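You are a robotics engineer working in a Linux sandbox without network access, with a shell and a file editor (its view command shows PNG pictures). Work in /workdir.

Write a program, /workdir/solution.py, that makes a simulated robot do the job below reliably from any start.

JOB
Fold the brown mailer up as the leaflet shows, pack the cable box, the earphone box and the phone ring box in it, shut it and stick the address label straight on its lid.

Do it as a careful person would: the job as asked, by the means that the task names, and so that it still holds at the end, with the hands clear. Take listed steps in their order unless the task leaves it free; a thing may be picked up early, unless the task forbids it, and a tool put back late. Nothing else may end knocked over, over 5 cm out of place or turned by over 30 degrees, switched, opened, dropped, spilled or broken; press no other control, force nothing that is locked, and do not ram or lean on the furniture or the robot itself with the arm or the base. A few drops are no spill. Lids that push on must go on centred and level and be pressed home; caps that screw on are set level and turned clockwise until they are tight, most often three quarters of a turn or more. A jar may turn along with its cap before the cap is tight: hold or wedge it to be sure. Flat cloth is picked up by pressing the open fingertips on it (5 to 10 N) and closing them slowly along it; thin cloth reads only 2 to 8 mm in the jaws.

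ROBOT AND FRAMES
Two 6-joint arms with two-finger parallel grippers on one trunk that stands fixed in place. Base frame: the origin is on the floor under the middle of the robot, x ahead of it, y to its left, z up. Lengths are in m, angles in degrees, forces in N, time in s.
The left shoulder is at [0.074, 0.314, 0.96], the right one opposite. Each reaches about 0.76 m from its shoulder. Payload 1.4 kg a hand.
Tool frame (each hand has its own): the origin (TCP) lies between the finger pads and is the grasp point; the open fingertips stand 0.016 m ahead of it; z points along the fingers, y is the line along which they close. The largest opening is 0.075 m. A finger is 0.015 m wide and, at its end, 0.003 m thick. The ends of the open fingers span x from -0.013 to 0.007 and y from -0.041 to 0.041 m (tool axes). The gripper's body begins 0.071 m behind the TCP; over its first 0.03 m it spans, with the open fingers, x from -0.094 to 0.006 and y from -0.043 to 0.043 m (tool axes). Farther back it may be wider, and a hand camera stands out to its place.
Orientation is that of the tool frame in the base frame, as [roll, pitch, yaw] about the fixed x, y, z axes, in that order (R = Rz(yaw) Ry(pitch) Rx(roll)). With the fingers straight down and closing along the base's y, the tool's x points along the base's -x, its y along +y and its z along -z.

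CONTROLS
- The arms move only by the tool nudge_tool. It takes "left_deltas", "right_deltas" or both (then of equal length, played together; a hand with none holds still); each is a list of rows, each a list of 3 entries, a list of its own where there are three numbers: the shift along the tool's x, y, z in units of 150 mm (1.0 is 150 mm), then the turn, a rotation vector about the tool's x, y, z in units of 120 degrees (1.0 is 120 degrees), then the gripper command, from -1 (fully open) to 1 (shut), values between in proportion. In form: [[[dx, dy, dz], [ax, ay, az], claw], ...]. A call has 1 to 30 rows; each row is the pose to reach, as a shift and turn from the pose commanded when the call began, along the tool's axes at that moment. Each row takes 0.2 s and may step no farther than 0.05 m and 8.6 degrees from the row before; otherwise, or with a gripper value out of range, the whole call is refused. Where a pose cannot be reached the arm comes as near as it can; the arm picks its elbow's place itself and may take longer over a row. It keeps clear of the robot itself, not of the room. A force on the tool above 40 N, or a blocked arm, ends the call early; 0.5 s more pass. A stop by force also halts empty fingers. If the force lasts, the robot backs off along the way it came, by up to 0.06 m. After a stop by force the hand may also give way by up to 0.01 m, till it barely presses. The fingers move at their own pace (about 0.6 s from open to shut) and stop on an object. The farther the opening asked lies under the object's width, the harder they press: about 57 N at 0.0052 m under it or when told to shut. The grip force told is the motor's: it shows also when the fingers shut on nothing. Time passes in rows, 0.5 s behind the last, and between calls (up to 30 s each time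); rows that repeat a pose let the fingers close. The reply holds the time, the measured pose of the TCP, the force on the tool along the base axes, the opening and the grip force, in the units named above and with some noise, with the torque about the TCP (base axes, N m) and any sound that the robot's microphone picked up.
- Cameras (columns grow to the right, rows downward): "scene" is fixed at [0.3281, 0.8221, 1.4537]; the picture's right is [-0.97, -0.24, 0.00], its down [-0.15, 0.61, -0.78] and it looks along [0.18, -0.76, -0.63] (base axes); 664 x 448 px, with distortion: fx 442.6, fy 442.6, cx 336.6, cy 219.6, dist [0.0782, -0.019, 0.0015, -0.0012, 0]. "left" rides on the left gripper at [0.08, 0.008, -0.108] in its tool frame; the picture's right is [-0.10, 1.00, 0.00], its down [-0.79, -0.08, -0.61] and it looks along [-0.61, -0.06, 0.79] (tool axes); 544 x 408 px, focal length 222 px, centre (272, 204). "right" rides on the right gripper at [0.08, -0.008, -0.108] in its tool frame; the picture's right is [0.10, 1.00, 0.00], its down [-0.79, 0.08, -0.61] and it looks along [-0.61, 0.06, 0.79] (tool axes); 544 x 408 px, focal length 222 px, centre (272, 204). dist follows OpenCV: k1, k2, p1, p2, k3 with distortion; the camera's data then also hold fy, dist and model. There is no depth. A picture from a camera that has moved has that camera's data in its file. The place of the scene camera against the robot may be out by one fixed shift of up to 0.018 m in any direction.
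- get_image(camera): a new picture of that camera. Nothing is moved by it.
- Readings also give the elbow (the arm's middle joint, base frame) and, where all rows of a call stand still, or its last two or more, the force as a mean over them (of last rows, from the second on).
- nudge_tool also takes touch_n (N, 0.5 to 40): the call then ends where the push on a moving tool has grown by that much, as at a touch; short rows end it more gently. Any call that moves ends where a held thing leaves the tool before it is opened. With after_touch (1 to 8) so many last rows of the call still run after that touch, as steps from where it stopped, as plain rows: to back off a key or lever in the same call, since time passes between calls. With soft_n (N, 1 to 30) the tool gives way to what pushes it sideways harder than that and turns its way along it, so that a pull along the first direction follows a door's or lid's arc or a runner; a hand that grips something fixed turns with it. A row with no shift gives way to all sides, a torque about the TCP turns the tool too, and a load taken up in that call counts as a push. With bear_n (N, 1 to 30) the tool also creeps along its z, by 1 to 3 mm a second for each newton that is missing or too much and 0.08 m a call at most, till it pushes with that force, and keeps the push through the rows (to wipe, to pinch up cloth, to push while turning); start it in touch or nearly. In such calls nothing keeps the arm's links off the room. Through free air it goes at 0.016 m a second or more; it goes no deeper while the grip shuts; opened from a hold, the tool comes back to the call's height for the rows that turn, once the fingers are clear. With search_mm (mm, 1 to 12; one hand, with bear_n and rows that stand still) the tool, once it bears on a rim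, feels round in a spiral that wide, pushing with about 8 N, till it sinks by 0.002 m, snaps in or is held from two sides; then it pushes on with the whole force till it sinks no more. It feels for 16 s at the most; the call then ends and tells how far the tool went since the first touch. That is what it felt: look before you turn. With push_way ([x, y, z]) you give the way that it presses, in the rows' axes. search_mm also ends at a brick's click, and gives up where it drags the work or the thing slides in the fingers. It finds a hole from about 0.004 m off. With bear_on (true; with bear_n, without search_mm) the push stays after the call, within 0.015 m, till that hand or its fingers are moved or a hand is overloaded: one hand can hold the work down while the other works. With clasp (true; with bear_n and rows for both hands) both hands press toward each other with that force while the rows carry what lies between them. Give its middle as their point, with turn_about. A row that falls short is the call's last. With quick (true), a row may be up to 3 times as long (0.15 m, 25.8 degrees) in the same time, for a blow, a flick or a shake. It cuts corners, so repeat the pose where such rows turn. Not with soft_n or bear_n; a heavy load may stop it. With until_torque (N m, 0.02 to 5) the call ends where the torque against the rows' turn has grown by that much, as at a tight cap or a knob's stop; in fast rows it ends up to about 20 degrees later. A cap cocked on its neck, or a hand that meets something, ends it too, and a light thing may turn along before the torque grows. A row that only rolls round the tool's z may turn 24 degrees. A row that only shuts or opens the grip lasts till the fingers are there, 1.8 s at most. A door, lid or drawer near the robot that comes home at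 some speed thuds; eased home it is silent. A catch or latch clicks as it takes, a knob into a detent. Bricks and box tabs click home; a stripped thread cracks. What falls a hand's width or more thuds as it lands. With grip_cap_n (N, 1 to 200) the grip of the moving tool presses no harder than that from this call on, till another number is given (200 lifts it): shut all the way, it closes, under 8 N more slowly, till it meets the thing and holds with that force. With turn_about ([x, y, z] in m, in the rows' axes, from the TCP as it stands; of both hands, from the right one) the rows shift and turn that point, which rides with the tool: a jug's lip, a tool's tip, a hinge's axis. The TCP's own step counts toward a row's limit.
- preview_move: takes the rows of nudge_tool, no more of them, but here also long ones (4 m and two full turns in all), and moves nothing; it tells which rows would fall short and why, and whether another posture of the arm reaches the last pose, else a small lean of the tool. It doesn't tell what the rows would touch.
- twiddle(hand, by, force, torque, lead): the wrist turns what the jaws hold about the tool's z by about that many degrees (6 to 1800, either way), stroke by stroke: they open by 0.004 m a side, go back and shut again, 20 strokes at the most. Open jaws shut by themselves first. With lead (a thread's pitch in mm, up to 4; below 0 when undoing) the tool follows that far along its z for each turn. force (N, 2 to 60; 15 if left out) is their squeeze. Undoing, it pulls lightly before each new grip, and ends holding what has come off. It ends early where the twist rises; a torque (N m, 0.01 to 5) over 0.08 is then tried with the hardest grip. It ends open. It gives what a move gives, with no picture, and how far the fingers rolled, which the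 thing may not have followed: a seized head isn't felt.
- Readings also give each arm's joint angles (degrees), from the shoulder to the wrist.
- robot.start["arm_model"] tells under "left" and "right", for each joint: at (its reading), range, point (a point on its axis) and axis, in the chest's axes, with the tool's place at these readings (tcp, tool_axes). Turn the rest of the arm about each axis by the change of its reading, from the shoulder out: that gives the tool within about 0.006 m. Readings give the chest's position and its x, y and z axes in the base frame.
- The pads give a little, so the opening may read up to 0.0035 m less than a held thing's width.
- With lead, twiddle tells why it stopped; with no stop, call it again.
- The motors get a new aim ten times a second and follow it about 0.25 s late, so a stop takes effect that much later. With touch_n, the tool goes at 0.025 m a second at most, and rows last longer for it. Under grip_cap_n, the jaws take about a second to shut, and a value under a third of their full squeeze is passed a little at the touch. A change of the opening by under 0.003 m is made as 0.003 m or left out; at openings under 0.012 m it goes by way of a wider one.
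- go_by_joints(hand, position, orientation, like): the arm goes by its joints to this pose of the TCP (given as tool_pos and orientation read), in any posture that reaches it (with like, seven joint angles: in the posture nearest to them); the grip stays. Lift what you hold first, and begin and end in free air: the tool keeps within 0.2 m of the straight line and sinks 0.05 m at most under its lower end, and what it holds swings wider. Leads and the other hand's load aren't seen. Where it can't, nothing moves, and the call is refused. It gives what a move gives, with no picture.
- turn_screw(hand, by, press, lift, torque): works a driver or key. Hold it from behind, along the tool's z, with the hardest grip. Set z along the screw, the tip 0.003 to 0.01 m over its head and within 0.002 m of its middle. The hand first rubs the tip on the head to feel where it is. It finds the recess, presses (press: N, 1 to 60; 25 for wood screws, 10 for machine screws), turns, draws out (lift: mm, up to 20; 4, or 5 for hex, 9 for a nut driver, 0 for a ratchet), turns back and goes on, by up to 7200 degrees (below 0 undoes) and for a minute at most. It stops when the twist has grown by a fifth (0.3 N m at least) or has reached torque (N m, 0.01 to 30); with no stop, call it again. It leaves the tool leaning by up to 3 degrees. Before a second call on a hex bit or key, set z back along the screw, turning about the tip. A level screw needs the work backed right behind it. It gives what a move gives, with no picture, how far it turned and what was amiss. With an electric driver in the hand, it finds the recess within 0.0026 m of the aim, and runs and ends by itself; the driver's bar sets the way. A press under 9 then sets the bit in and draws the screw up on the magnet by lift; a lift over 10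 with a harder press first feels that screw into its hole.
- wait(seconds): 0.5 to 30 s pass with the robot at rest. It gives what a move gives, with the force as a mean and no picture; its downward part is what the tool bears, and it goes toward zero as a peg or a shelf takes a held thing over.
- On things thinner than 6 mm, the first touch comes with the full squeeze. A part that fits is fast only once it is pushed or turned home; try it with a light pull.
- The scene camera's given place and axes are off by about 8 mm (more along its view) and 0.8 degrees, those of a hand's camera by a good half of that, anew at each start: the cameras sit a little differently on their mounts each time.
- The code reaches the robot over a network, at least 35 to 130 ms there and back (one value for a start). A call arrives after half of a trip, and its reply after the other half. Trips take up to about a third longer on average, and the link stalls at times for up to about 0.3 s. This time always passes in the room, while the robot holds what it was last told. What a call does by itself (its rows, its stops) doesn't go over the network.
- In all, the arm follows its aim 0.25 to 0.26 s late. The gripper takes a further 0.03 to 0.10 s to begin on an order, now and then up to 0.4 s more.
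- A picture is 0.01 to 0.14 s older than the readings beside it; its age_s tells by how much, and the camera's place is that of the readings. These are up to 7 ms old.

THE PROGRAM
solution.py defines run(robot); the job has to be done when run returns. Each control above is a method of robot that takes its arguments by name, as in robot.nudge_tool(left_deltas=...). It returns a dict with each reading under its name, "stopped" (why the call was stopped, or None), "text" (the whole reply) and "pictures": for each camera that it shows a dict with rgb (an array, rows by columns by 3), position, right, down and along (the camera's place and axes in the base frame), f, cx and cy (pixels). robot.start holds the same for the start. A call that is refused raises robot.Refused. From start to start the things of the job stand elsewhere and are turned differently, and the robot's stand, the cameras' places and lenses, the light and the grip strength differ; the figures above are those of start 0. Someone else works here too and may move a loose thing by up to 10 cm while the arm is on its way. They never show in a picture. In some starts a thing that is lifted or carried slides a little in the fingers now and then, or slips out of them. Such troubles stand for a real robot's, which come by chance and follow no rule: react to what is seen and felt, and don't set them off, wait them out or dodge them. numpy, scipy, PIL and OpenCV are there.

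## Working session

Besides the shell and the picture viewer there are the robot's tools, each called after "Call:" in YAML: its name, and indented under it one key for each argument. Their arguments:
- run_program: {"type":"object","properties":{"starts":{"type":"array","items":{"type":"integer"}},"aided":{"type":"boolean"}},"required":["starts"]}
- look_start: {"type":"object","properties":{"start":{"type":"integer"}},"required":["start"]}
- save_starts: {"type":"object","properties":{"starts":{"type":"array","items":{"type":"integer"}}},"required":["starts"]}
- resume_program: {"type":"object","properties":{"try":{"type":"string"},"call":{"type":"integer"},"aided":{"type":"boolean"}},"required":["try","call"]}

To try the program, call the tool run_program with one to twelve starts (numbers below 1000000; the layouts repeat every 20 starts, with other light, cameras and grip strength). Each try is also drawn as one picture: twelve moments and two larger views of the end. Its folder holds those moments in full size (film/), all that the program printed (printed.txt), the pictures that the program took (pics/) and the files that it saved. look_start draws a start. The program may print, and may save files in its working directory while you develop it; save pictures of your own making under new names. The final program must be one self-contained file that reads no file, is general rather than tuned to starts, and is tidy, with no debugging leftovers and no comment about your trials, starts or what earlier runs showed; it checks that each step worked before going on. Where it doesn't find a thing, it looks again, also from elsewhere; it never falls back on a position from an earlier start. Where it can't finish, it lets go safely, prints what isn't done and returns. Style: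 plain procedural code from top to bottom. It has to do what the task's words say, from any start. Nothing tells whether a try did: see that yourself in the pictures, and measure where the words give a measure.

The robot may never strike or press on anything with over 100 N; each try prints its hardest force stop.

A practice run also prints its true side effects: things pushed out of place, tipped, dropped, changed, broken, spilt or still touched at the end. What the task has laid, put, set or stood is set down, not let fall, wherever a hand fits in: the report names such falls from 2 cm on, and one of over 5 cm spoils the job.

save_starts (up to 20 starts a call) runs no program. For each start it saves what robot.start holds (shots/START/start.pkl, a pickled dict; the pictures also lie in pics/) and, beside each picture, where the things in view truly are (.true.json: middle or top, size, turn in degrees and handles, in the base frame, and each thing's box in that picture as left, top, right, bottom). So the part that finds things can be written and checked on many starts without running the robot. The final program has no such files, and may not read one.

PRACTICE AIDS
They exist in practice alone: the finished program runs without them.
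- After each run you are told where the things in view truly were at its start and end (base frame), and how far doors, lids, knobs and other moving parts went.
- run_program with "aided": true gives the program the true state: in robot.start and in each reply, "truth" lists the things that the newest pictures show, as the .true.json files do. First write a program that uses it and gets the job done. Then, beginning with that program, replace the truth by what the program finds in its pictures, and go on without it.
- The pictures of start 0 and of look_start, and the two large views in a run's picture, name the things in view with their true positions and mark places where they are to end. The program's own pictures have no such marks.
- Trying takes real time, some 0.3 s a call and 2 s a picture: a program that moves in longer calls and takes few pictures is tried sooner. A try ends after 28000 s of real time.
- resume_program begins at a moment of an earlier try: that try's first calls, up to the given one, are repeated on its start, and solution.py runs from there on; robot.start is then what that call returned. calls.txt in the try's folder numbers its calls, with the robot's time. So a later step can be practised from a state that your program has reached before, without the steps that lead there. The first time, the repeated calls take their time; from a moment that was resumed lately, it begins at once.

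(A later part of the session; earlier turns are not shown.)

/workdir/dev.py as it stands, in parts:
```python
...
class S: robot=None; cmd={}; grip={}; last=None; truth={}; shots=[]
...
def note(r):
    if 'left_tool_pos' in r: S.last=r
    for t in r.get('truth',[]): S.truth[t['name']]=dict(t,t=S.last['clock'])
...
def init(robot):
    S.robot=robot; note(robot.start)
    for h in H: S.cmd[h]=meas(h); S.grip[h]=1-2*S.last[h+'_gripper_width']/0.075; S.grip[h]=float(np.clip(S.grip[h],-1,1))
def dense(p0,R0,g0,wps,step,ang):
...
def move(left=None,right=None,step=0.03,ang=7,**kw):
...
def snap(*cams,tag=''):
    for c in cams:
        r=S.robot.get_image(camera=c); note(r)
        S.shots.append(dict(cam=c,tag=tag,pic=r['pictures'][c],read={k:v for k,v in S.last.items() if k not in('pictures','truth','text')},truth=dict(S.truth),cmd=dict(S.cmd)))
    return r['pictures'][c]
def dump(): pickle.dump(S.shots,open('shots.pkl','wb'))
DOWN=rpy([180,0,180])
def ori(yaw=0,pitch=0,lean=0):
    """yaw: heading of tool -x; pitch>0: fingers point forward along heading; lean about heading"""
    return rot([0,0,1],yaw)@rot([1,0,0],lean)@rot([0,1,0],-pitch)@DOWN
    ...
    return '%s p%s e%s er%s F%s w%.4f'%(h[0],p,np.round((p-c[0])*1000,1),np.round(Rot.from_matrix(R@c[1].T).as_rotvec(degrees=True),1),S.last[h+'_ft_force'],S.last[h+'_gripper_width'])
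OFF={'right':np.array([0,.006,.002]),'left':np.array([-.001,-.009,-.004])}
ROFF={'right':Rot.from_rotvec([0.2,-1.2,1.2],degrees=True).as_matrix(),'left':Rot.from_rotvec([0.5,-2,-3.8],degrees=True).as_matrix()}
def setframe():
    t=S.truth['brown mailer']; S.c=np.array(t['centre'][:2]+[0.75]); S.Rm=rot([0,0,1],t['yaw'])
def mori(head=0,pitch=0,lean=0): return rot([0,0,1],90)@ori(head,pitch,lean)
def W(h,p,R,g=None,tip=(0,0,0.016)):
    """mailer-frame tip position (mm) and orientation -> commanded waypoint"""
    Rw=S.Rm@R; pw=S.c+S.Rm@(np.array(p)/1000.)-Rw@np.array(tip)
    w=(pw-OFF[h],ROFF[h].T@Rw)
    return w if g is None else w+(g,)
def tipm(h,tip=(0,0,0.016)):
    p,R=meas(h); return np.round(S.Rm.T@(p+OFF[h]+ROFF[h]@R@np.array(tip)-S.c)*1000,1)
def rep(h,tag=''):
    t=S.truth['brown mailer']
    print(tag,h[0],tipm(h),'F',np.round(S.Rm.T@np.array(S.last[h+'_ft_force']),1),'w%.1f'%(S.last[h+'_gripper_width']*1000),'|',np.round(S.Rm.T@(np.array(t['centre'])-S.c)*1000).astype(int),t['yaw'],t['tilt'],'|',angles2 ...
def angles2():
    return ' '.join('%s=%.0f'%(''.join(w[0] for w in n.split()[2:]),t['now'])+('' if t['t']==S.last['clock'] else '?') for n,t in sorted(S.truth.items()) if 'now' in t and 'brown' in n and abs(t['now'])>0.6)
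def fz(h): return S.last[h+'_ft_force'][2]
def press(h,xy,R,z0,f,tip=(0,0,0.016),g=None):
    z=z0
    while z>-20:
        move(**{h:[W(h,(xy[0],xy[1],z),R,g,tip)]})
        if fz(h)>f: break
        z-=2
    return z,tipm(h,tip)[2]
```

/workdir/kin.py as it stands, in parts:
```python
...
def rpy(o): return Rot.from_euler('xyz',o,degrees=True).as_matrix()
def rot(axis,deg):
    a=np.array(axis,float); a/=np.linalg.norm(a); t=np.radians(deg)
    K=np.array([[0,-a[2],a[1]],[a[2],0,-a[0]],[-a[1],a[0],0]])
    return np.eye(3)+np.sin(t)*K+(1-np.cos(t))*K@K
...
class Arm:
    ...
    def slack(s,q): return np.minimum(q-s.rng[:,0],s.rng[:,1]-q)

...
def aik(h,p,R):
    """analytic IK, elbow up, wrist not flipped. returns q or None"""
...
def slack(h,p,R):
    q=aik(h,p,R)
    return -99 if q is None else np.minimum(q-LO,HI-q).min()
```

```bash
cd /workdir; cat > cal.py <<'E'
import numpy as np, cv2
from kin import *
from scipy.optimize import least_squares
from scipy.ndimage import gaussian_filter1d, map_coordinates, gaussian_filter
OUT=np.array([[6.4, 39.59, 11.15], [6.47, 40.38, 6.3], [6.54, 41.45, 0.24], [6.64, 42.59, -7.03], [6.75, 44.42, -15.51], [6.86, 47.96, -24.0], [6.99, 51.89, -33.69], [7.12, 55.89, -43.39], [7.24, 59.57, -53.08]])/1000
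INN=np.array([[3.72, 37.33, 14.79], [-1.47, 36.63, 12.97], [-6.88, 36.64, 9.94], [-11.42, 36.76, 5.09], [-16.8, 36.76, -0.97], [-23.0, 37.11, -8.24], [-29.21, 37.46, -15.51], [-36.24, 37.87, -24.0], [-43.89, 38.38, -32.48]])/1000
def nominal(h):
    sg=1 if h=='right' else -1
    r=np.array([0.0974*sg,0.9952,0]); r/=np.linalg.norm(r); a=np.array([-0.6093,0.0596*sg,0.7908]); a-=r*(a@r); a/=np.linalg.norm(a)
    return np.array([0.0798,-0.008*sg,-0.1078]),np.array([r,np.cross(a,r),a]).T
def mount(h,rgb):
    p,R=nominal(h); g=gaussian_filter(rgb[...,0].astype(float)**0.7,0.7)
    t=np.linspace(0,8,25); P=[];S=[]
    for s in(1,-1):
        for c,k in((OUT,s),(INN,-s)):
            P.append(np.array([np.interp(t,np.arange(9),c[:,i]) for i in range(3)]).T*[1,s,1]-[0,.00046,0]); S.append(k)
    P=np.array(P);S=np.array(S)
    def pr(x):
        c=(P-p-x[:3])@(Rot.from_rotvec(x[3:]).as_matrix()@R); return c[...,:2]/c[...,2:]*222.2+[271.5,203.5]
    d=np.gradient(pr(np.zeros(6)),axis=1); d/=np.linalg.norm(d,axis=2)[...,None]; N=d[...,::-1]*[1,-1]*S[:,None,None]
    at=lambda U:map_coordinates(g,[U[...,1],U[...,0]],order=1)
    best=(-1e9,)
    for dz in(-.009,-.0045,0,.0045,.009):
        for a in np.arange(-.01,.0101,.001):
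            for b in np.arange(-.01,.0101,.001):
                x=np.r_[R@[a,b,dz],0,0,0]; U=pr(x); sc=np.clip(at(U+1.5*N)-at(U-1.5*N),-5,5).sum()
                if sc>best[0]: best=(sc,x)
    x=best[1]
    for r in(3,2,2):
        U=pr(x); t=np.arange(-r,r+.01,.25); d=gaussian_filter1d(at(U[:,:,None]+t[:,None]*N[:,:,None]),2,axis=2,order=1)
        k=d[...,1:-1].argmax(2)[...,None]+1; a,b,c=[np.take_along_axis(d,k+i,2)[...,0] for i in(-1,0,1)]
        Q=U+N*(t[k[...,0]]+.25*np.clip(.5*(a-c)/(a-2*b+c-1e-9),-1,1))[...,None]; w=np.clip(b/.6,0,1)
        x=least_squares(lambda x:np.r_[(((pr(x)-Q)*N).sum(2)*w/.3).ravel(),x[:3]/.004,x[3:]/.003],x,loss='soft_l1',x_scale=.001).x
    return p+x[:3],Rot.from_rotvec(x[3:]).as_matrix()@R,x
L=[]
for s in(1,-1):
    L+=[((s*.0883,-.048),(s*.0883,-.015)),((s*.0883,.015),(s*.0883,.048)),((s*.14975,-.045),(s*.14975,.045)),((s*.085,.058),(s*.085,.105)),((s*.085,-.058),(s*.085,-.105)),((s*.0768,.115),(s*.0768,.2)),((-.075,s*.0515),(0,s*.0515)),((0,s*.0515),(.075,s*.0515)),((0,.1093),(s*.07,.1093)),((0,.209),(s*.07,.209))]
def pin(P,p,R):
    c=(P-p)@R; return c[...,:2]/np.maximum(c[...,2:],1e-3)*222.2+[271.5,203.5]
def crease_obs(rgb,p,R,c,Rm,rng):
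    rgb=rgb.astype(float); g=np.log(rgb.mean(2)+5); red=cv2.GaussianBlur((rgb[...,0]-rgb[...,2])/(rgb.sum(2)+5),(0,0),1.5); obs=[]
    for a,b in L:
        a=np.r_[a,.003];b=np.r_[b,.003];d=b-a;l=np.linalg.norm(d);d/=l;n=np.array([-d[1],d[0],0])
        k=max(1,int(l/0.016))
        for j in range(k):
            u=(j+np.linspace(0,1,12))*l/k; v=np.arange(-rng-.006,rng+.006,.0004)
            uv=pin((a+u[:,None,None]*d+v[None,:,None]*n)@Rm.T+c,p,R)
            if uv.min()<2 or uv[...,0].max()>541 or uv[...,1].max()>405: continue
            if map_coordinates(red,[uv[...,1],uv[...,0]],order=1)[:,15:-15].mean(0).min()<0.05: continue
            pr=map_coordinates(g,[uv[...,1],uv[...,0]],order=1).mean(0)
            r=gaussian_filter1d(pr,10)-gaussian_filter1d(pr,5); i=15+np.argmax(r[15:-15])
            if r[i]<0.006: continue
            P0=a+u.mean()*d; obs.append((P0@Rm.T+c,Rm@n,pin((P0+v[i]*n)@Rm.T+c,p,R)))
    return tuple(map(np.array,zip(*obs))) if len(obs)>8 else None
def crease_res(ob,p,R):
    P0,N,Q=ob; ray=np.c_[(Q-[271.5,203.5])/222.2,np.ones(len(Q))]@R.T
    return ((p+ray*((P0[:,2]-p[2])/ray[:,2])[:,None]-P0)*N).sum(1)*1000
AX=np.array([[0,0,1.],[0,1,0],[0,1,0],[0,1,0],[0,0,-1],[1,0,0]])
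PT=np.array([[.06,0,.919],[.08,0,.96],[.08,0,1.224],[.325,0,1.284],[.399,0,1.284],[.434,0,1.284]])
Q0=np.array([0,0,90,0,90,0.])
def fk(h,q,full=False):
    sg=1 if h=='right' else -1; R=np.eye(3);t=np.zeros(3);P=[];A=[];F=[]
    for i in range(6):
        ax=AX[i]*(sg if i in(0,4,5) else 1); P.append(R@PT[i]+t);A.append(R@ax)
        r=rot(ax,q[i]-Q0[i]); t=R@(PT[i]-r@PT[i])+t; R=R@r; F.append((R,t))
    o=np.array([0,-.3*sg,0]); p=R@[.5653,0,1.24]+t+o; RR=R@np.array([[0,0,1],[0,1,0],[-1,0,0.]])
    return (p,RR,np.array(P)+o,np.array(A),[(R,t+o) for R,t in F]) if full else (p,RR)
COM=np.array([[.07,0,.95],[.08,0,1.09],[.2,0,1.275],[.385,0,1.32],[.42,0,1.284],[.47,0,1.28]]);MASS=np.array([.1,1.4,1.0,.47,.4,.7])
def torque(h,q):
    p,R,P,A,F=fk(h,q,True); C=np.array([R@c+t for (R,t),c in zip(F,COM)])
    return np.array([A[i]@np.cross(C[i:]-P[i],MASS[i:,None]*[0,0,-9.81]).sum(0) for i in range(6)])
def qof(read,h): return aik(h,np.array(read[h+'_tool_pos']),rpy(read[h+'_orientation']))
E
cat > t8.py <<'E'
from cal import *
import pickle
np.set_printoptions(precision=2,suppress=True,linewidth=200)
sh=pickle.load(open('runs/003_start7/shots.pkl','rb'))[:18]
for h in('right','left'):
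    ss=[s for s in sh if s['cam']==h]
    for s in ss[:3]: print(mount(h,s['pic']['rgb'])[2]*1000)
    mp,mR,_=mount(h,ss[0]['pic']['rgb'])
    Qs=[np.array(s['read'][h+'_joint angles'])[J] for s in ss]; T=[torque(h,q) for q in Qs]
    print(np.array([qof(s['read'],h)-q for s,q in zip(ss,Qs)]).std(0))
    t=ss[0]['truth']['brown mailer']; c=np.array(t['centre'][:2]+[.75])
    for name,mask in(('off',[1]*6+[0]*12),('sag',[1]*12+[0]*6),('all',[1]*18)):
        def cam(x,k):
            p,R=fk(h,Qs[k]+x[:6]+x[6:12]*T[k]+x[12:18]*np.tanh(T[k]/0.05)); return p+R@mp,R@mR
        x=np.zeros(18); Rm=rot([0,0,1],t['yaw'])
        for rng in(.018,.01,.006,.005,.005):
            OB=[crease_obs(s['pic']['rgb'],*cam(x,k),c,Rm,rng) for k,s in enumerate(ss)]
            f=lambda x:np.concatenate([crease_res(o,*cam(x,k)) for k,o in enumerate(OB) if o])
            x=least_squares(lambda x:np.r_[f(x*mask),x/np.r_[[3]*6,1,.3,.3,2,2,2,[.5]*6]],x,loss='soft_l1',f_scale=max(.7,rng*100)).x*mask
        print(h,name,np.median(abs(f(x))),x)
        print('    ',np.array([np.median(abs(crease_res(o,*cam(x,k)))) for k,o in enumerate(OB) if o]))
    print(np.array(T))
E
python3 t8.py
```

```text
[-4.02  0.39 -2.16 -7.87  0.36 -5.01]
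[-3.79  0.65 -2.05 -7.   -1.56 -3.46]
[-3.99  0.64 -2.25 -7.56  0.77 -2.93]
[0.03 0.06 0.07 0.06 0.04 0.04]
right off 1.017067013361618 [ 0.25 -0.53  1.03 -1.45  0.18 -1.14  0.    0.    0.    0.    0.    0.    0.    0.    0.    0.    0.    0.  ]
     [1.8  1.39 0.63 1.4  2.19 0.6  1.21 1.  ]
right sag 0.998702733319038 [ 0.32 -1.15  1.98 -1.37  0.21 -1.08  0.    0.05 -0.18  0.3   1.42  0.14  0.    0.    0.    0.    0.    0.  ]
     [1.83 0.79 0.59 1.48 1.78 0.96 0.98 1.07]
right all 0.9943496133528889 [ 0.33 -1.13  1.98 -1.26  0.23 -1.09  0.    0.05 -0.2   0.35  0.98  0.13 -0.   -0.03  0.04 -0.04  0.08  0.17]
     [1.84 0.71 0.56 1.49 1.73 0.96 0.97 1.04]
[[ 0.   10.68  5.28  0.13 -0.   -0.  ]
 [ 0.    8.36  4.86  0.14 -0.02 -0.  ]
 [ 0.    6.45  5.1   0.63  0.2  -0.  ]
 [ 0.   11.27  5.71  0.68 -0.04 -0.  ]
 [ 0.    9.23  5.29  0.49 -0.13 -0.  ]
 [ 0.    8.65  5.16  0.67  0.22 -0.01]
 [ 0.   11.99  5.3   0.16  0.03 -0.  ]
 [ 0.   11.05  4.91  0.12  0.   -0.  ]]
[-3.46 -1.5   5.43  6.07 -5.23  2.17]
[-3.51 -1.65  5.32  5.12 -4.75  1.57]
[-3.47 -1.71  5.34  4.81 -4.85  1.42]
[0.03 0.04 0.06 0.06 0.04 0.05]
left off 1.3875788019748603 [ 0.81 -0.31  0.82 -1.73  0.51 -3.31  0.    0.    0.    0.    0.    0.    0.    0.    0.    0.    0.    0.  ]
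     [0.99 1.   1.6  1.   0.6  2.21 1.78 1.02 1.41 1.78]
left sag 0.9947593518141203 [ 1.03 -2.18  2.28 -2.32  0.8  -3.01 -0.    0.14 -0.16  0.74  1.97 -0.09  0.    0.    0.    0.    0.    0.  ]
     [1.   1.01 0.6  0.56 0.99 0.62 1.81 1.02 1.01 1.  ]
left all 0.9830748326415947 [ 1.05 -2.27  2.66 -2.33  0.94 -2.98  0.    0.16 -0.25  0.78 -0.77  0.06 -0.   -0.04  0.05  0.04  0.51  0.07]
     [0.95 1.   0.58 0.58 1.02 0.54 1.84 0.99 1.42 0.99]
[[ 0.   11.15  5.27  0.26 -0.01 -0.  ]
 [ 0.   10.14  5.24  0.12 -0.   -0.  ]
 [ 0.    7.85  4.79  0.14 -0.02 -0.  ]
 [ 0.    6.06  5.04  0.58  0.22 -0.  ]
 [ 0.   12.43  5.3   0.15 -0.01  0.  ]
 [ 0.   10.77  5.61  0.67 -0.04  0.  ]
 [ 0.    8.62  5.24  0.51 -0.13 -0.  ]
 [ 0.    8.25  5.09  0.65  0.23 -0.01]
 [ 0.   11.56  5.27  0.16  0.02 -0.  ]
 [ 0.   10.51  4.79  0.12  0.    0.  ]]
```

```bash
cd /workdir; python3 - <<'E'
s=open('dev.py').read()
s=s.split("OFF={'right'")[0]
s=s.replace("from kin import *","from kin import *\nfrom cal import *\nimport json")
s+='''
def setframe():
    t=S.truth['brown mailer']; S.c=np.array(t['centre'][:2]+[0.75]); S.Rm=rot([0,0,1],t['yaw'])
def mori(head=0,pitch=0,lean=0): return rot([0,0,1],90)@ori(head,pitch,lean)
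TIP=(0,0,0.016)
def fA(w=75): return (0,-w/2000,0.016)
def fB(w=75): return (0,w/2000,0.016)
S.off={h:np.zeros(6) for h in H}
def tocmd(h,p,R):
    q=aik(h,p,R)
    if q is None: print('!! no ik',h,p); return p,R
    return fk(h,q-S.off[h])
def true(h): return fk(h,qof(S.last,h)+S.off[h])
def W(h,p,R,g=None,tip=TIP):
    Rw=S.Rm@R; w=tocmd(h,S.c+S.Rm@(np.array(p)/1000.)-Rw@np.array(tip),Rw)
    return w if g is None else w+(g,)
def G(w): return 1-2*w/75.
def tipm(h,tip=TIP):
    p,R=true(h); return np.round(S.Rm.T@(p+R@np.array(tip)-S.c)*1000,1)
def rep(h,tag='',tip=TIP):
    t=S.truth['brown mailer']
    print(tag,h[0],tipm(h,tip),'F',np.round(S.Rm.T@np.array(S.last[h+'_ft_force'])).astype(int),'w%.1f/%.0f'%(S.last[h+'_gripper_width']*1000,S.last[h+'_finger_force']),'|',np.round(S.Rm.T@(np.array(t['centre'])-S.c)*1000).astype(int),t['yaw'],t['tilt'],'|',angles2())
SHORT={'lid':'lid','tuck flap':'tuck','left lid wing':'lwing','right lid wing':'rwing'}
def angles2():
    return ' '.join('%s=%.0f'%(SHORT.get(n[13:],''.join(w[0] for w in n.split()[2:])),t['now'])+('' if t['t']==S.last['clock'] else '?') for n,t in sorted(S.truth.items()) if 'now' in t and 'brown' in n and abs(t['now'])>0.6)
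def wait(t): note(S.robot.wait(seconds=t))
def park(*hs):
    move(**{h:[((0.27,-0.36*(1 if h=='right' else -1),0.97),DOWN)] for h in hs})
def calibrate(key):
    fn='/workdir/cal_%s.json'%key
    if os.path.exists(fn):
        S.off={h:np.array(v) for h,v in json.load(open(fn)).items()}; return
    park('left','right')
    for h,sg in(('right',1),('left',-1)):
        ss=[]
        for d,head,pit,lean in [((0,0,120),30,10,0),((60,0,70),90,0,0),((0,60,70),0,10,20),((0,20,60),60,30,-15),((90,40,60),20,0,0)]:
            w=W(h,np.array(d)*[sg,1,1],mori(head*sg,pit,lean*sg),-1)
            if slack(h,*w[:2])<3: continue
            move(**{h:[w]}); ss.append((snap(h)['rgb'],qof(S.last,h)))
        park(h)
        mp,mR,_=mount(h,ss[0][0])
        def cam(x,k):
            p,R=fk(h,ss[k][1]+x[:6]); return p+R@mp,R@mR
        x=np.zeros(6)
        for rng in(.018,.012,.008,.005,.005):
            OB=[crease_obs(s[0],*cam(x,k),S.c,S.Rm,rng) for k,s in enumerate(ss)]
            f=lambda x:np.concatenate([crease_res(o,*cam(x,k)) for k,o in enumerate(OB) if o])
            x=least_squares(lambda x:np.r_[f(x),x/3],x,loss='soft_l1',f_scale=max(.7,rng*100)).x
        print(h,x,np.median(abs(f(x))),len(ss)); S.off[h]=x
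    json.dump({h:v.tolist() for h,v in S.off.items()},open(fn,'w'))
def settle(h,p,R,g=None,tip=TIP,n=3,tol=0.8):
    """go to p and trim the command till the reading agrees; returns the bias"""
    b=np.zeros(3)
    for k in range(n):
        move(**{h:[W(h,np.array(p)+b,R,g,tip)]}); e=np.array(p)-tipm(h,tip)
        if np.linalg.norm(e)<tol: break
        b+=0.8*e
    return b
'''
open('dev.py','w').write(s)
E
cat > solution.py <<'E'
import sys; sys.path.insert(0,'/workdir')
from dev import *
def run(robot):
    init(robot); setframe(); calibrate('7'); park('left')
    h='right'; x=35
    def O(a): return mori(90,0,a)
    B=fA(75)
    move(right=[W(h,(x,-42,60),O(-2),-1,B),W(h,(x,-42,12),O(-2),-1,B)]); rep(h,'A',fB()); rep(h,'B',B)
    move(right=[W(h,(x,-42,-5),O(-2),-1,B)],step=.005); rep(h,'A',fB()); rep(h,'B',B)
    snap('right')
    move(right=[W(h,(x,-42,-5),O(-2),1,fA(67))]*5,grip_cap_n=6); rep(h,'B',fA(67))
    for a in (5,10,20,30,40):
        move(right=[W(h,(x,-42,-5),O(a),1,fA(67))]); rep(h,a,fA(S.last[h+'_gripper_width']*1000))
    snap('right','scene')
    move(right=[W(h,(x,-42,-5),O(40),-1,fA(67))]*3); rep(h)
    wait(5); rep(h)
    dump()
E
```

```text
(no output)
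```

Call:
run_program:
  starts: [7]
  aided: true

```text
start 7: the program ran to its end; ended at 59 s after 37 calls; force stops 0; side effects: ob box is still touched; picture: runs/010_start7/film.png
truly, at the start (base frame, m): brown mailer middle [0.306, 0.012, 0.751], turned -93.0 degrees; cable box middle [0.475, 0.304, 0.762], turned -140.0 degrees; brown mailer inside top [0.31, 0.011, 0.753], turned -93.0 degrees; earphone box middle [0.428, 0.366, 0.762], turned -148.0 degrees; phone ring box middle [0.381, 0.428, 0.762], turned -137.0 degrees; address label middle [0.411, -0.315, 0.825], turned -90.0 degrees; brown mailer right front ear middle [0.223, -0.092, 0.751], turned to -0.0 degrees (shut 90.0, open 0.0); brown mailer front wall middle [0.226, 0.015, 0.751], turned to 0.0 degrees (shut 90.0, open 0.0); brown mailer right outer wall middle [0.301, -0.106, 0.751], turned to -0.0 degrees (shut 90.0, open 0.0); brown mailer right wall top middle [0.3, -0.138, 0.751], turned to -0.0 degrees (shut 90.0, open 0.0); brown mailer right back ear middle [0.381, -0.099, 0.751], turned to 0.0 degrees (shut 90.0, open 0.0); brown mailer back wall middle [0.387, 0.008, 0.751], turned to -0.0 degrees (shut 90.0, open 0.0); brown mailer right inner wall middle [0.298, -0.17, 0.751], turned to -0.0 degrees (shut 90.0, open 0.0); brown mailer left front ear middle [0.232, 0.122, 0.751], turned to -0.0 degrees (shut 90.0, open 0.0); brown mailer left outer wall middle [0.312, 0.129, 0.751], turned to -0.0 degrees (shut 90.0, open 0.0); brown mailer left back ear middle [0.39, 0.115, 0.751], turned to 0.0 degrees (shut 90.0, open 0.0)
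truly, at the end (base frame, m): brown mailer middle [0.304, 0.012, 0.752], turned -93.0 degrees; cable box middle [0.475, 0.304, 0.762], turned -140.0 degrees; brown mailer inside top [0.308, 0.012, 0.753], turned -93.0 degrees; earphone box middle [0.428, 0.366, 0.762], turned -148.0 degrees; phone ring box middle [0.381, 0.428, 0.762], turned -137.0 degrees; address label middle [0.411, -0.315, 0.825], turned -90.0 degrees; brown mailer front wall middle [0.224, 0.016, 0.752], turned to 0.1 degrees (shut 90.0, open 0.0); brown mailer right front ear middle [0.22, -0.092, 0.752], turned to 0.0 degrees (shut 90.0, open 0.0); brown mailer right outer wall middle [0.299, -0.106, 0.752], turned to 0.0 degrees (shut 90.0, open 0.0); brown mailer right wall top middle [0.297, -0.138, 0.752], turned to 0.0 degrees (shut 90.0, open 0.0); brown mailer left front ear middle [0.23, 0.123, 0.752], turned to 0.0 degrees (shut 90.0, open 0.0); brown mailer back wall middle [0.385, 0.008, 0.751], turned to -0.0 degrees (shut 90.0, open 0.0); brown mailer right inner wall middle [0.296, -0.169, 0.752], turned to 0.0 degrees (shut 90.0, open 0.0); brown mailer right back ear middle [0.378, -0.099, 0.752], turned to 0.0 degrees (shut 90.0, open 0.0); brown mailer left outer wall middle [0.31, 0.129, 0.752], turned to 0.0 degrees (shut 90.0, open 0.0); brown mailer left wall top middle [0.311, 0.162, 0.752], turned to -0.0 degrees (shut 90.0, open 0.0)
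truly, parts that move: brown mailer right front ear turns from 90 (shut) to 0 (open) degrees: -0 at the start, -0 to -0 on the way, 0 at the end; brown mailer front wall turns from 90 (shut) to 0 (open) degrees: 0 at the start, 0 to 0.1 on the way, 0.1 at the end; brown mailer right outer wall turns from 90 (shut) to 0 (open) degrees: -0 at the start, -0 to -0 on the way, 0 at the end; brown mailer right wall top turns from 90 (shut) to 0 (open) degrees: -0 at the start, -0 to -0 on the way, 0 at the end; brown mailer right back ear turns from 90 (shut) to 0 (open) degrees: 0 at the start, 0 to 0 on the way, 0 at the end; brown mailer back wall turns from 90 (shut) to 0 (open) degrees: -0 at the start, -0 to -0 on the way, -0 at the end; brown mailer right inner wall turns from 90 (shut) to 0 (open) degrees: -0 at the start, -0 to -0 on the way, 0 at the end; brown mailer left front ear turns from 90 (shut) to 0 (open) degrees: -0 at the start, -0 to -0 on the way, 0 at the end
right [ 0.5579 -0.3387  0.4358 -0.6435  0.5724 -0.5028] 0.9326287068964452 5
left [ 1.303  -0.5049  0.5363 -0.9521  1.2038 -2.8795] 0.6452977922980146 5
   extra: {'right hand out of reach, approached as far as the arm can': "row 14 (row 14: the arm would meet the robot's body; short by 0.015 m and 0.0 degrees)"}
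STOPPED None
A r [  36.3 -118.3   51.1] F [0 0 0] w75.0/0 | [0 0 1] -93.0 0 | 
B r [ 37.1 -43.3  53.2] F [0 0 0] w75.0/0 | [0 0 1] -93.0 0 | 
   extra: {'right hand out of reach, approached as far as the arm can': "row 1 (row 1: the arm would meet the robot's body; short by 0.004 m and 0.0 degrees)"}
STOPPED None
A r [  36.2 -117.    50.3] F [ 1 -1  1] w75.0/0 | [0 0 1] -93.0 0 | 
B r [ 37.2 -42.1  52.4] F [ 1 -1  1] w75.0/0 | [0 0 1] -93.0 0 | 
   extra: {'right hand out of reach, approached as far as the arm can': "row 1 (row 1: the arm would meet the robot's body; short by 0.03 m and 0.0 degrees)"}
STOPPED None
B r [ 35.1 -47.1  51.6] F [0 0 0] w57.0/0 | [0 0 1] -93.0 0 | 
5 r [ 36.2 -53.8   4.9] F [-1 -1  4] w42.0/0 | [0 0 2] -93.0 0 | 
10 r [ 35.5 -59.    5.3] F [ 2 -1  5] w29.7/0 | [ 0 -1  2] -93.0 0 | 
20 r [ 35.8 -72.3   7.7] F [ 1 -2  0] w0.0/0 | [ 0 -4  2] -93.0 0 | 
30 r [ 35.7 -70.   12.3] F [-2  0  0] w0.0/0 | [ 0 -4  2] -93.0 0 | 
40 r [ 36.2 -66.5  16.5] F [ 2 -1  1] w0.0/0 | [ 0 -4  2] -93.0 0 | 
 r [ 35.9 -80.8  34.4] F [ 1 -2  3] w74.7/0 | [ 0 -2  2] -93.0 0 | 
 r [ 35.9 -80.7  34.3] F [ 0 -2  5] w74.7/0 | [ 0 -2  2] -93.0 0 |
```

```bash
cd /workdir; ls; cat kin.py; cat dev.py
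```

```text
__pycache__
cal.py
cal_7.json
dev.py
fit0.py
geo0.py
kin.py
mont.py
pics
rect.py
runs
shots
solution.py
start0
t1.py
t2.py
t3.pkl
t3.py
t4.pkl
t4.py
t5.pkl
t5.py
t6.py
t7.py
t8.py
tex.npy
v
import numpy as np
from scipy.spatial.transform import Rotation as Rot
def rpy(o): return Rot.from_euler('xyz',o,degrees=True).as_matrix()
def rot(axis,deg):
    a=np.array(axis,float); a/=np.linalg.norm(a); t=np.radians(deg)
    K=np.array([[0,-a[2],a[1]],[a[2],0,-a[0]],[-a[1],a[0],0]])
    return np.eye(3)+np.sin(t)*K+(1-np.cos(t))*K@K
J=[0,1,3,4,5,6]
class Arm:
    def __init__(s,start,h):
        m=start['arm_model'][h]; c=np.array(start['chest position'])
        s.at=np.array(m['at'])[J]; s.rng=np.array(m['range'])[J]
        s.pt=np.array(m['point'])[J]+c; s.ax=np.array(m['axis'])[J]; s.ax/=np.linalg.norm(s.ax,axis=1)[:,None]
        s.tcp=np.array(m['tcp'])+c; U,_,V=np.linalg.svd(np.array(m['tool_axes']).T); s.R=U@V
    def fk(s,q,full=False):
        R=np.eye(3);t=np.zeros(3);P=[];A=[]
        for i in range(6):
            P.append(R@s.pt[i]+t);A.append(R@s.ax[i])
            r=rot(s.ax[i],q[i]-s.at[i]); t=R@(s.pt[i]-r@s.pt[i])+t; R=R@r
        p=R@s.tcp+t
        if full: return p,R@s.R,np.array(P),np.array(A)
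        return p,R@s.R
    def ik(s,p,R,q0=None,it=60,margin=0):
        q=np.array(s.at if q0 is None else q0,float)
        for k in range(it):
            pp,RR,P,A=s.fk(q,True)
            e=np.r_[p-pp,0.2*Rot.from_matrix(R@RR.T).as_rotvec()]
            if np.linalg.norm(e)<1e-4: break
            Jm=np.vstack([np.cross(A,pp-P).T,0.2*A.T])
            dq=np.degrees(np.linalg.solve(Jm.T@Jm+1e-5*np.eye(6),Jm.T@e))
            dq*=min(1,15/max(abs(dq)))
            q=np.clip(q+dq,s.rng[:,0]+margin,s.rng[:,1]-margin)
        return q,np.linalg.norm(e)
    def slack(s,q): return np.minimum(q-s.rng[:,0],s.rng[:,1]-q)

LO=np.array([-148,-88,2,-88,2,-118.]);HI=np.array([173,118,175,88,178,118.])
def aik(h,p,R):
    """analytic IK, elbow up, wrist not flipped. returns q or None"""
    sg=1 if h=='right' else -1
    W=np.array(p)-0.044*R[:,0]-0.1663*R[:,2]-np.array([0.06,-0.3*sg,0.96])
    a=np.arctan2(W[1],W[0]); u=np.array([np.cos(a),np.sin(a),0]); n=np.array([-u[1],u[0],0]); z=R[:,2]
    d=z-n*(z@n)
    d/=np.linalg.norm(d)+1e-12
    a5=np.cross(d,n)
    w=W-0.074*d; r,hh=w@u-0.02,w[2]
    L1,L2=0.264,np.hypot(0.245,0.06); D=np.hypot(r,hh)
    if D>=L1+L2: return None
    q2=np.pi/2-np.arctan2(hh,r)-np.arccos(np.clip((L1*L1+D*D-L2*L2)/(2*L1*D),-1,1))
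    e=np.array([r-L1*np.sin(q2),hh-L1*np.cos(q2)])
    f=-np.arctan2(e[1],e[0])+np.arctan2(0.06,0.245)   # pitch down of forearm
    q3=f-q2+np.pi/2
    q4=np.arctan2(-d[2],d@u)-f
    q4=(q4+np.pi)%(2*np.pi)-np.pi
    q5=np.pi/2-sg*np.arcsin(np.clip(z@n,-1,1))
    x0=-a5; y0=np.cross(z,x0)
    q6=sg*np.arctan2(R[:,0]@y0,R[:,0]@x0)
    return np.degrees([sg*a,q2,q3,q4,q5,q6])
def slack(h,p,R):
    q=aik(h,p,R)
    return -99 if q is None else np.minimum(q-LO,HI-q).min()
import numpy as np, pickle, os
from kin import *
from cal import *
import json
np.set_printoptions(precision=4,suppress=True,linewidth=200)
class S: robot=None; cmd={}; grip={}; last=None; truth={}; shots=[]
H=('left','right')
def note(r):
    if 'left_tool_pos' in r: S.last=r
    for t in r.get('truth',[]): S.truth[t['name']]=dict(t,t=S.last['clock'])
def meas(h): return np.array(S.last[h+'_tool_pos']),rpy(S.last[h+'_orientation'])
def init(robot):
    S.robot=robot; note(robot.start)
    for h in H: S.cmd[h]=meas(h); S.grip[h]=1-2*S.last[h+'_gripper_width']/0.075; S.grip[h]=float(np.clip(S.grip[h],-1,1))
def dense(p0,R0,g0,wps,step,ang):
    out=[]
    for w in wps:
        p,R=np.array(w[0],float),w[1]; g=w[2] if len(w)>2 else g0
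        rv=Rot.from_matrix(R0.T@R).as_rotvec(degrees=True)
        n=int(max(1,np.ceil(np.linalg.norm(p-p0)/step-1e-6),np.ceil(np.linalg.norm(rv)/ang-1e-6)))
        for k in range(1,n+1): out.append((p0+(p-p0)*k/n,R0@Rot.from_rotvec(rv*k/n,degrees=True).as_matrix(),g))
        p0,R0,g0=p,R,g
    return out
def move(left=None,right=None,step=0.03,ang=7,**kw):
    P={h:dense(*S.cmd[h],S.grip[h],w,step,ang) for h,w in(('left',left),('right',right)) if w}
    n=max(len(v) for v in P.values())
    for h in P:
        P[h]+= [P[h][-1]]*(n-len(P[h]))
        sl=min(slack(h,p,R) for p,R,g in P[h])
        if sl<0.5: print('!! slack',h,sl,aik(h,*P[h][-1][:2]))
    i=0
    while i<n:
        j=min(n,i+30)
        for h in P:
            for k in range(i,j):
                if np.linalg.norm(Rot.from_matrix(S.cmd[h][1].T@P[h][k][1]).as_rotvec(degrees=True))>115: j=k;break
        a={}
        for h in P:
            p0,R0=S.cmd[h]
            a[h+'_deltas']=[[(R0.T@(p-p0)/0.15).tolist(),(Rot.from_matrix(R0.T@R).as_rotvec(degrees=True)/120).tolist(),float(g)] for p,R,g in P[h][i:j]]
        r=S.robot.nudge_tool(**a,**kw); note(r)
        for h in P: S.cmd[h]=P[h][j-1][:2]; S.grip[h]=P[h][j-1][2]
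        extra=[k for k in r if not k.startswith(('left_','right_','chest')) and k not in('stopped','text','clock','truth','pictures') and 'allow' not in k]
        if extra: print('   extra:',{k:r[k] for k in extra})
        if r['stopped'] or 'out of reach' in r['text']:
            print('STOPPED',r['stopped'])
            for h in P: S.cmd[h]=meas(h)
            return r
        i=j
    return r
def snap(*cams,tag=''):
    for c in cams:
        r=S.robot.get_image(camera=c); note(r)
        S.shots.append(dict(cam=c,tag=tag,pic=r['pictures'][c],read={k:v for k,v in S.last.items() if k not in('pictures','truth','text')},truth=dict(S.truth),cmd=dict(S.cmd)))
    return r['pictures'][c]
def dump(): pickle.dump(S.shots,open('shots.pkl','wb'))
DOWN=rpy([180,0,180])
def ori(yaw=0,pitch=0,lean=0):
    """yaw: heading of tool -x; pitch>0: fingers point forward along heading; lean about heading"""
    return rot([0,0,1],yaw)@rot([1,0,0],lean)@rot([0,1,0],-pitch)@DOWN
def angles():
    return ' '.join('%s=%.0f'%(''.join(w[0] for w in n.split()[2:]) if n!='brown mailer lid' else 'lid',t['now'])+('' if t['t']==S.last['clock'] else '?') for n,t in sorted(S.truth.items()) if 'now' in t and 'brown' in n)
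def st(h):
    p,R=meas(h); c=S.cmd[h]
    return '%s p%s e%s er%s F%s w%.4f'%(h[0],p,np.round((p-c[0])*1000,1),np.round(Rot.from_matrix(R@c[1].T).as_rotvec(degrees=True),1),S.last[h+'_ft_force'],S.last[h+'_gripper_width'])

def setframe():
    t=S.truth['brown mailer']; S.c=np.array(t['centre'][:2]+[0.75]); S.Rm=rot([0,0,1],t['yaw'])
def mori(head=0,pitch=0,lean=0): return rot([0,0,1],90)@ori(head,pitch,lean)
TIP=(0,0,0.016)
def fA(w=75): return (0,-w/2000,0.016)
def fB(w=75): return (0,w/2000,0.016)
S.off={h:np.zeros(6) for h in H}
def tocmd(h,p,R):
    q=aik(h,p,R)
    if q is None: print('!! no ik',h,p); return p,R
    return fk(h,q-S.off[h])
def true(h): return fk(h,qof(S.last,h)+S.off[h])
def W(h,p,R,g=None,tip=TIP):
    Rw=S.Rm@R; w=tocmd(h,S.c+S.Rm@(np.array(p)/1000.)-Rw@np.array(tip),Rw)
    return w if g is None else w+(g,)
def G(w): return 1-2*w/75.
def tipm(h,tip=TIP):
    p,R=true(h); return np.round(S.Rm.T@(p+R@np.array(tip)-S.c)*1000,1)
def rep(h,tag='',tip=TIP):
    t=S.truth['brown mailer']
    print(tag,h[0],tipm(h,tip),'F',np.round(S.Rm.T@np.array(S.last[h+'_ft_force'])).astype(int),'w%.1f/%.0f'%(S.last[h+'_gripper_width']*1000,S.last[h+'_finger_force']),'|',np.round(S.Rm.T@(np.array(t['centre'])-S.c)*1000).astype(int),t['yaw'],t['tilt'],'|',angles2())
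SHORT={'lid':'lid','tuck flap':'tuck','left lid wing':'lwing','right lid wing':'rwing'}
def angles2():
    return ' '.join('%s=%.0f'%(SHORT.get(n[13:],''.join(w[0] for w in n.split()[2:])),t['now'])+('' if t['t']==S.last['clock'] else '?') for n,t in sorted(S.truth.items()) if 'now' in t and 'brown' in n and abs(t['now'])>0.6)
def wait(t): note(S.robot.wait(seconds=t))
def park(*hs):
    move(**{h:[((0.27,-0.36*(1 if h=='right' else -1),0.97),DOWN)] for h in hs})
def calibrate(key):
    fn='/workdir/cal_%s.json'%key
    if os.path.exists(fn):
        S.off={h:np.array(v) for h,v in json.load(open(fn)).items()}; return
    park('left','right')
    for h,sg in(('right',1),('left',-1)):
        ss=[]
        for d,head,pit,lean in [((0,0,120),30,10,0),((60,0,70),90,0,0),((0,60,70),0,10,20),((0,20,60),60,30,-15),((90,40,60),20,0,0)]:
            w=W(h,np.array(d)*[sg,1,1],mori(head*sg,pit,lean*sg),-1)
            if slack(h,*w[:2])<3: continue
            move(**{h:[w]}); ss.append((snap(h)['rgb'],qof(S.last,h)))
        park(h)
        mp,mR,_=mount(h,ss[0][0])
        def cam(x,k):
            p,R=fk(h,ss[k][1]+x[:6]); return p+R@mp,R@mR
        x=np.zeros(6)
        for rng in(.018,.012,.008,.005,.005):
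            OB=[crease_obs(s[0],*cam(x,k),S.c,S.Rm,rng) for k,s in enumerate(ss)]
            f=lambda x:np.concatenate([crease_res(o,*cam(x,k)) for k,o in enumerate(OB) if o])
            x=least_squares(lambda x:np.r_[f(x),x/3],x,loss='soft_l1',f_scale=max(.7,rng*100)).x
        print(h,x,np.median(abs(f(x))),len(ss)); S.off[h]=x
    json.dump({h:v.tolist() for h,v in S.off.items()},open(fn,'w'))
def settle(h,p,R,g=None,tip=TIP,n=3,tol=0.8):
    """go to p and trim the command till the reading agrees; returns the bias"""
    b=np.zeros(3)
    for k in range(n):
        move(**{h:[W(h,np.array(p)+b,R,g,tip)]}); e=np.array(p)-tipm(h,tip)
        if np.linalg.norm(e)<tol: break
        b+=0.8*e
    return b
```

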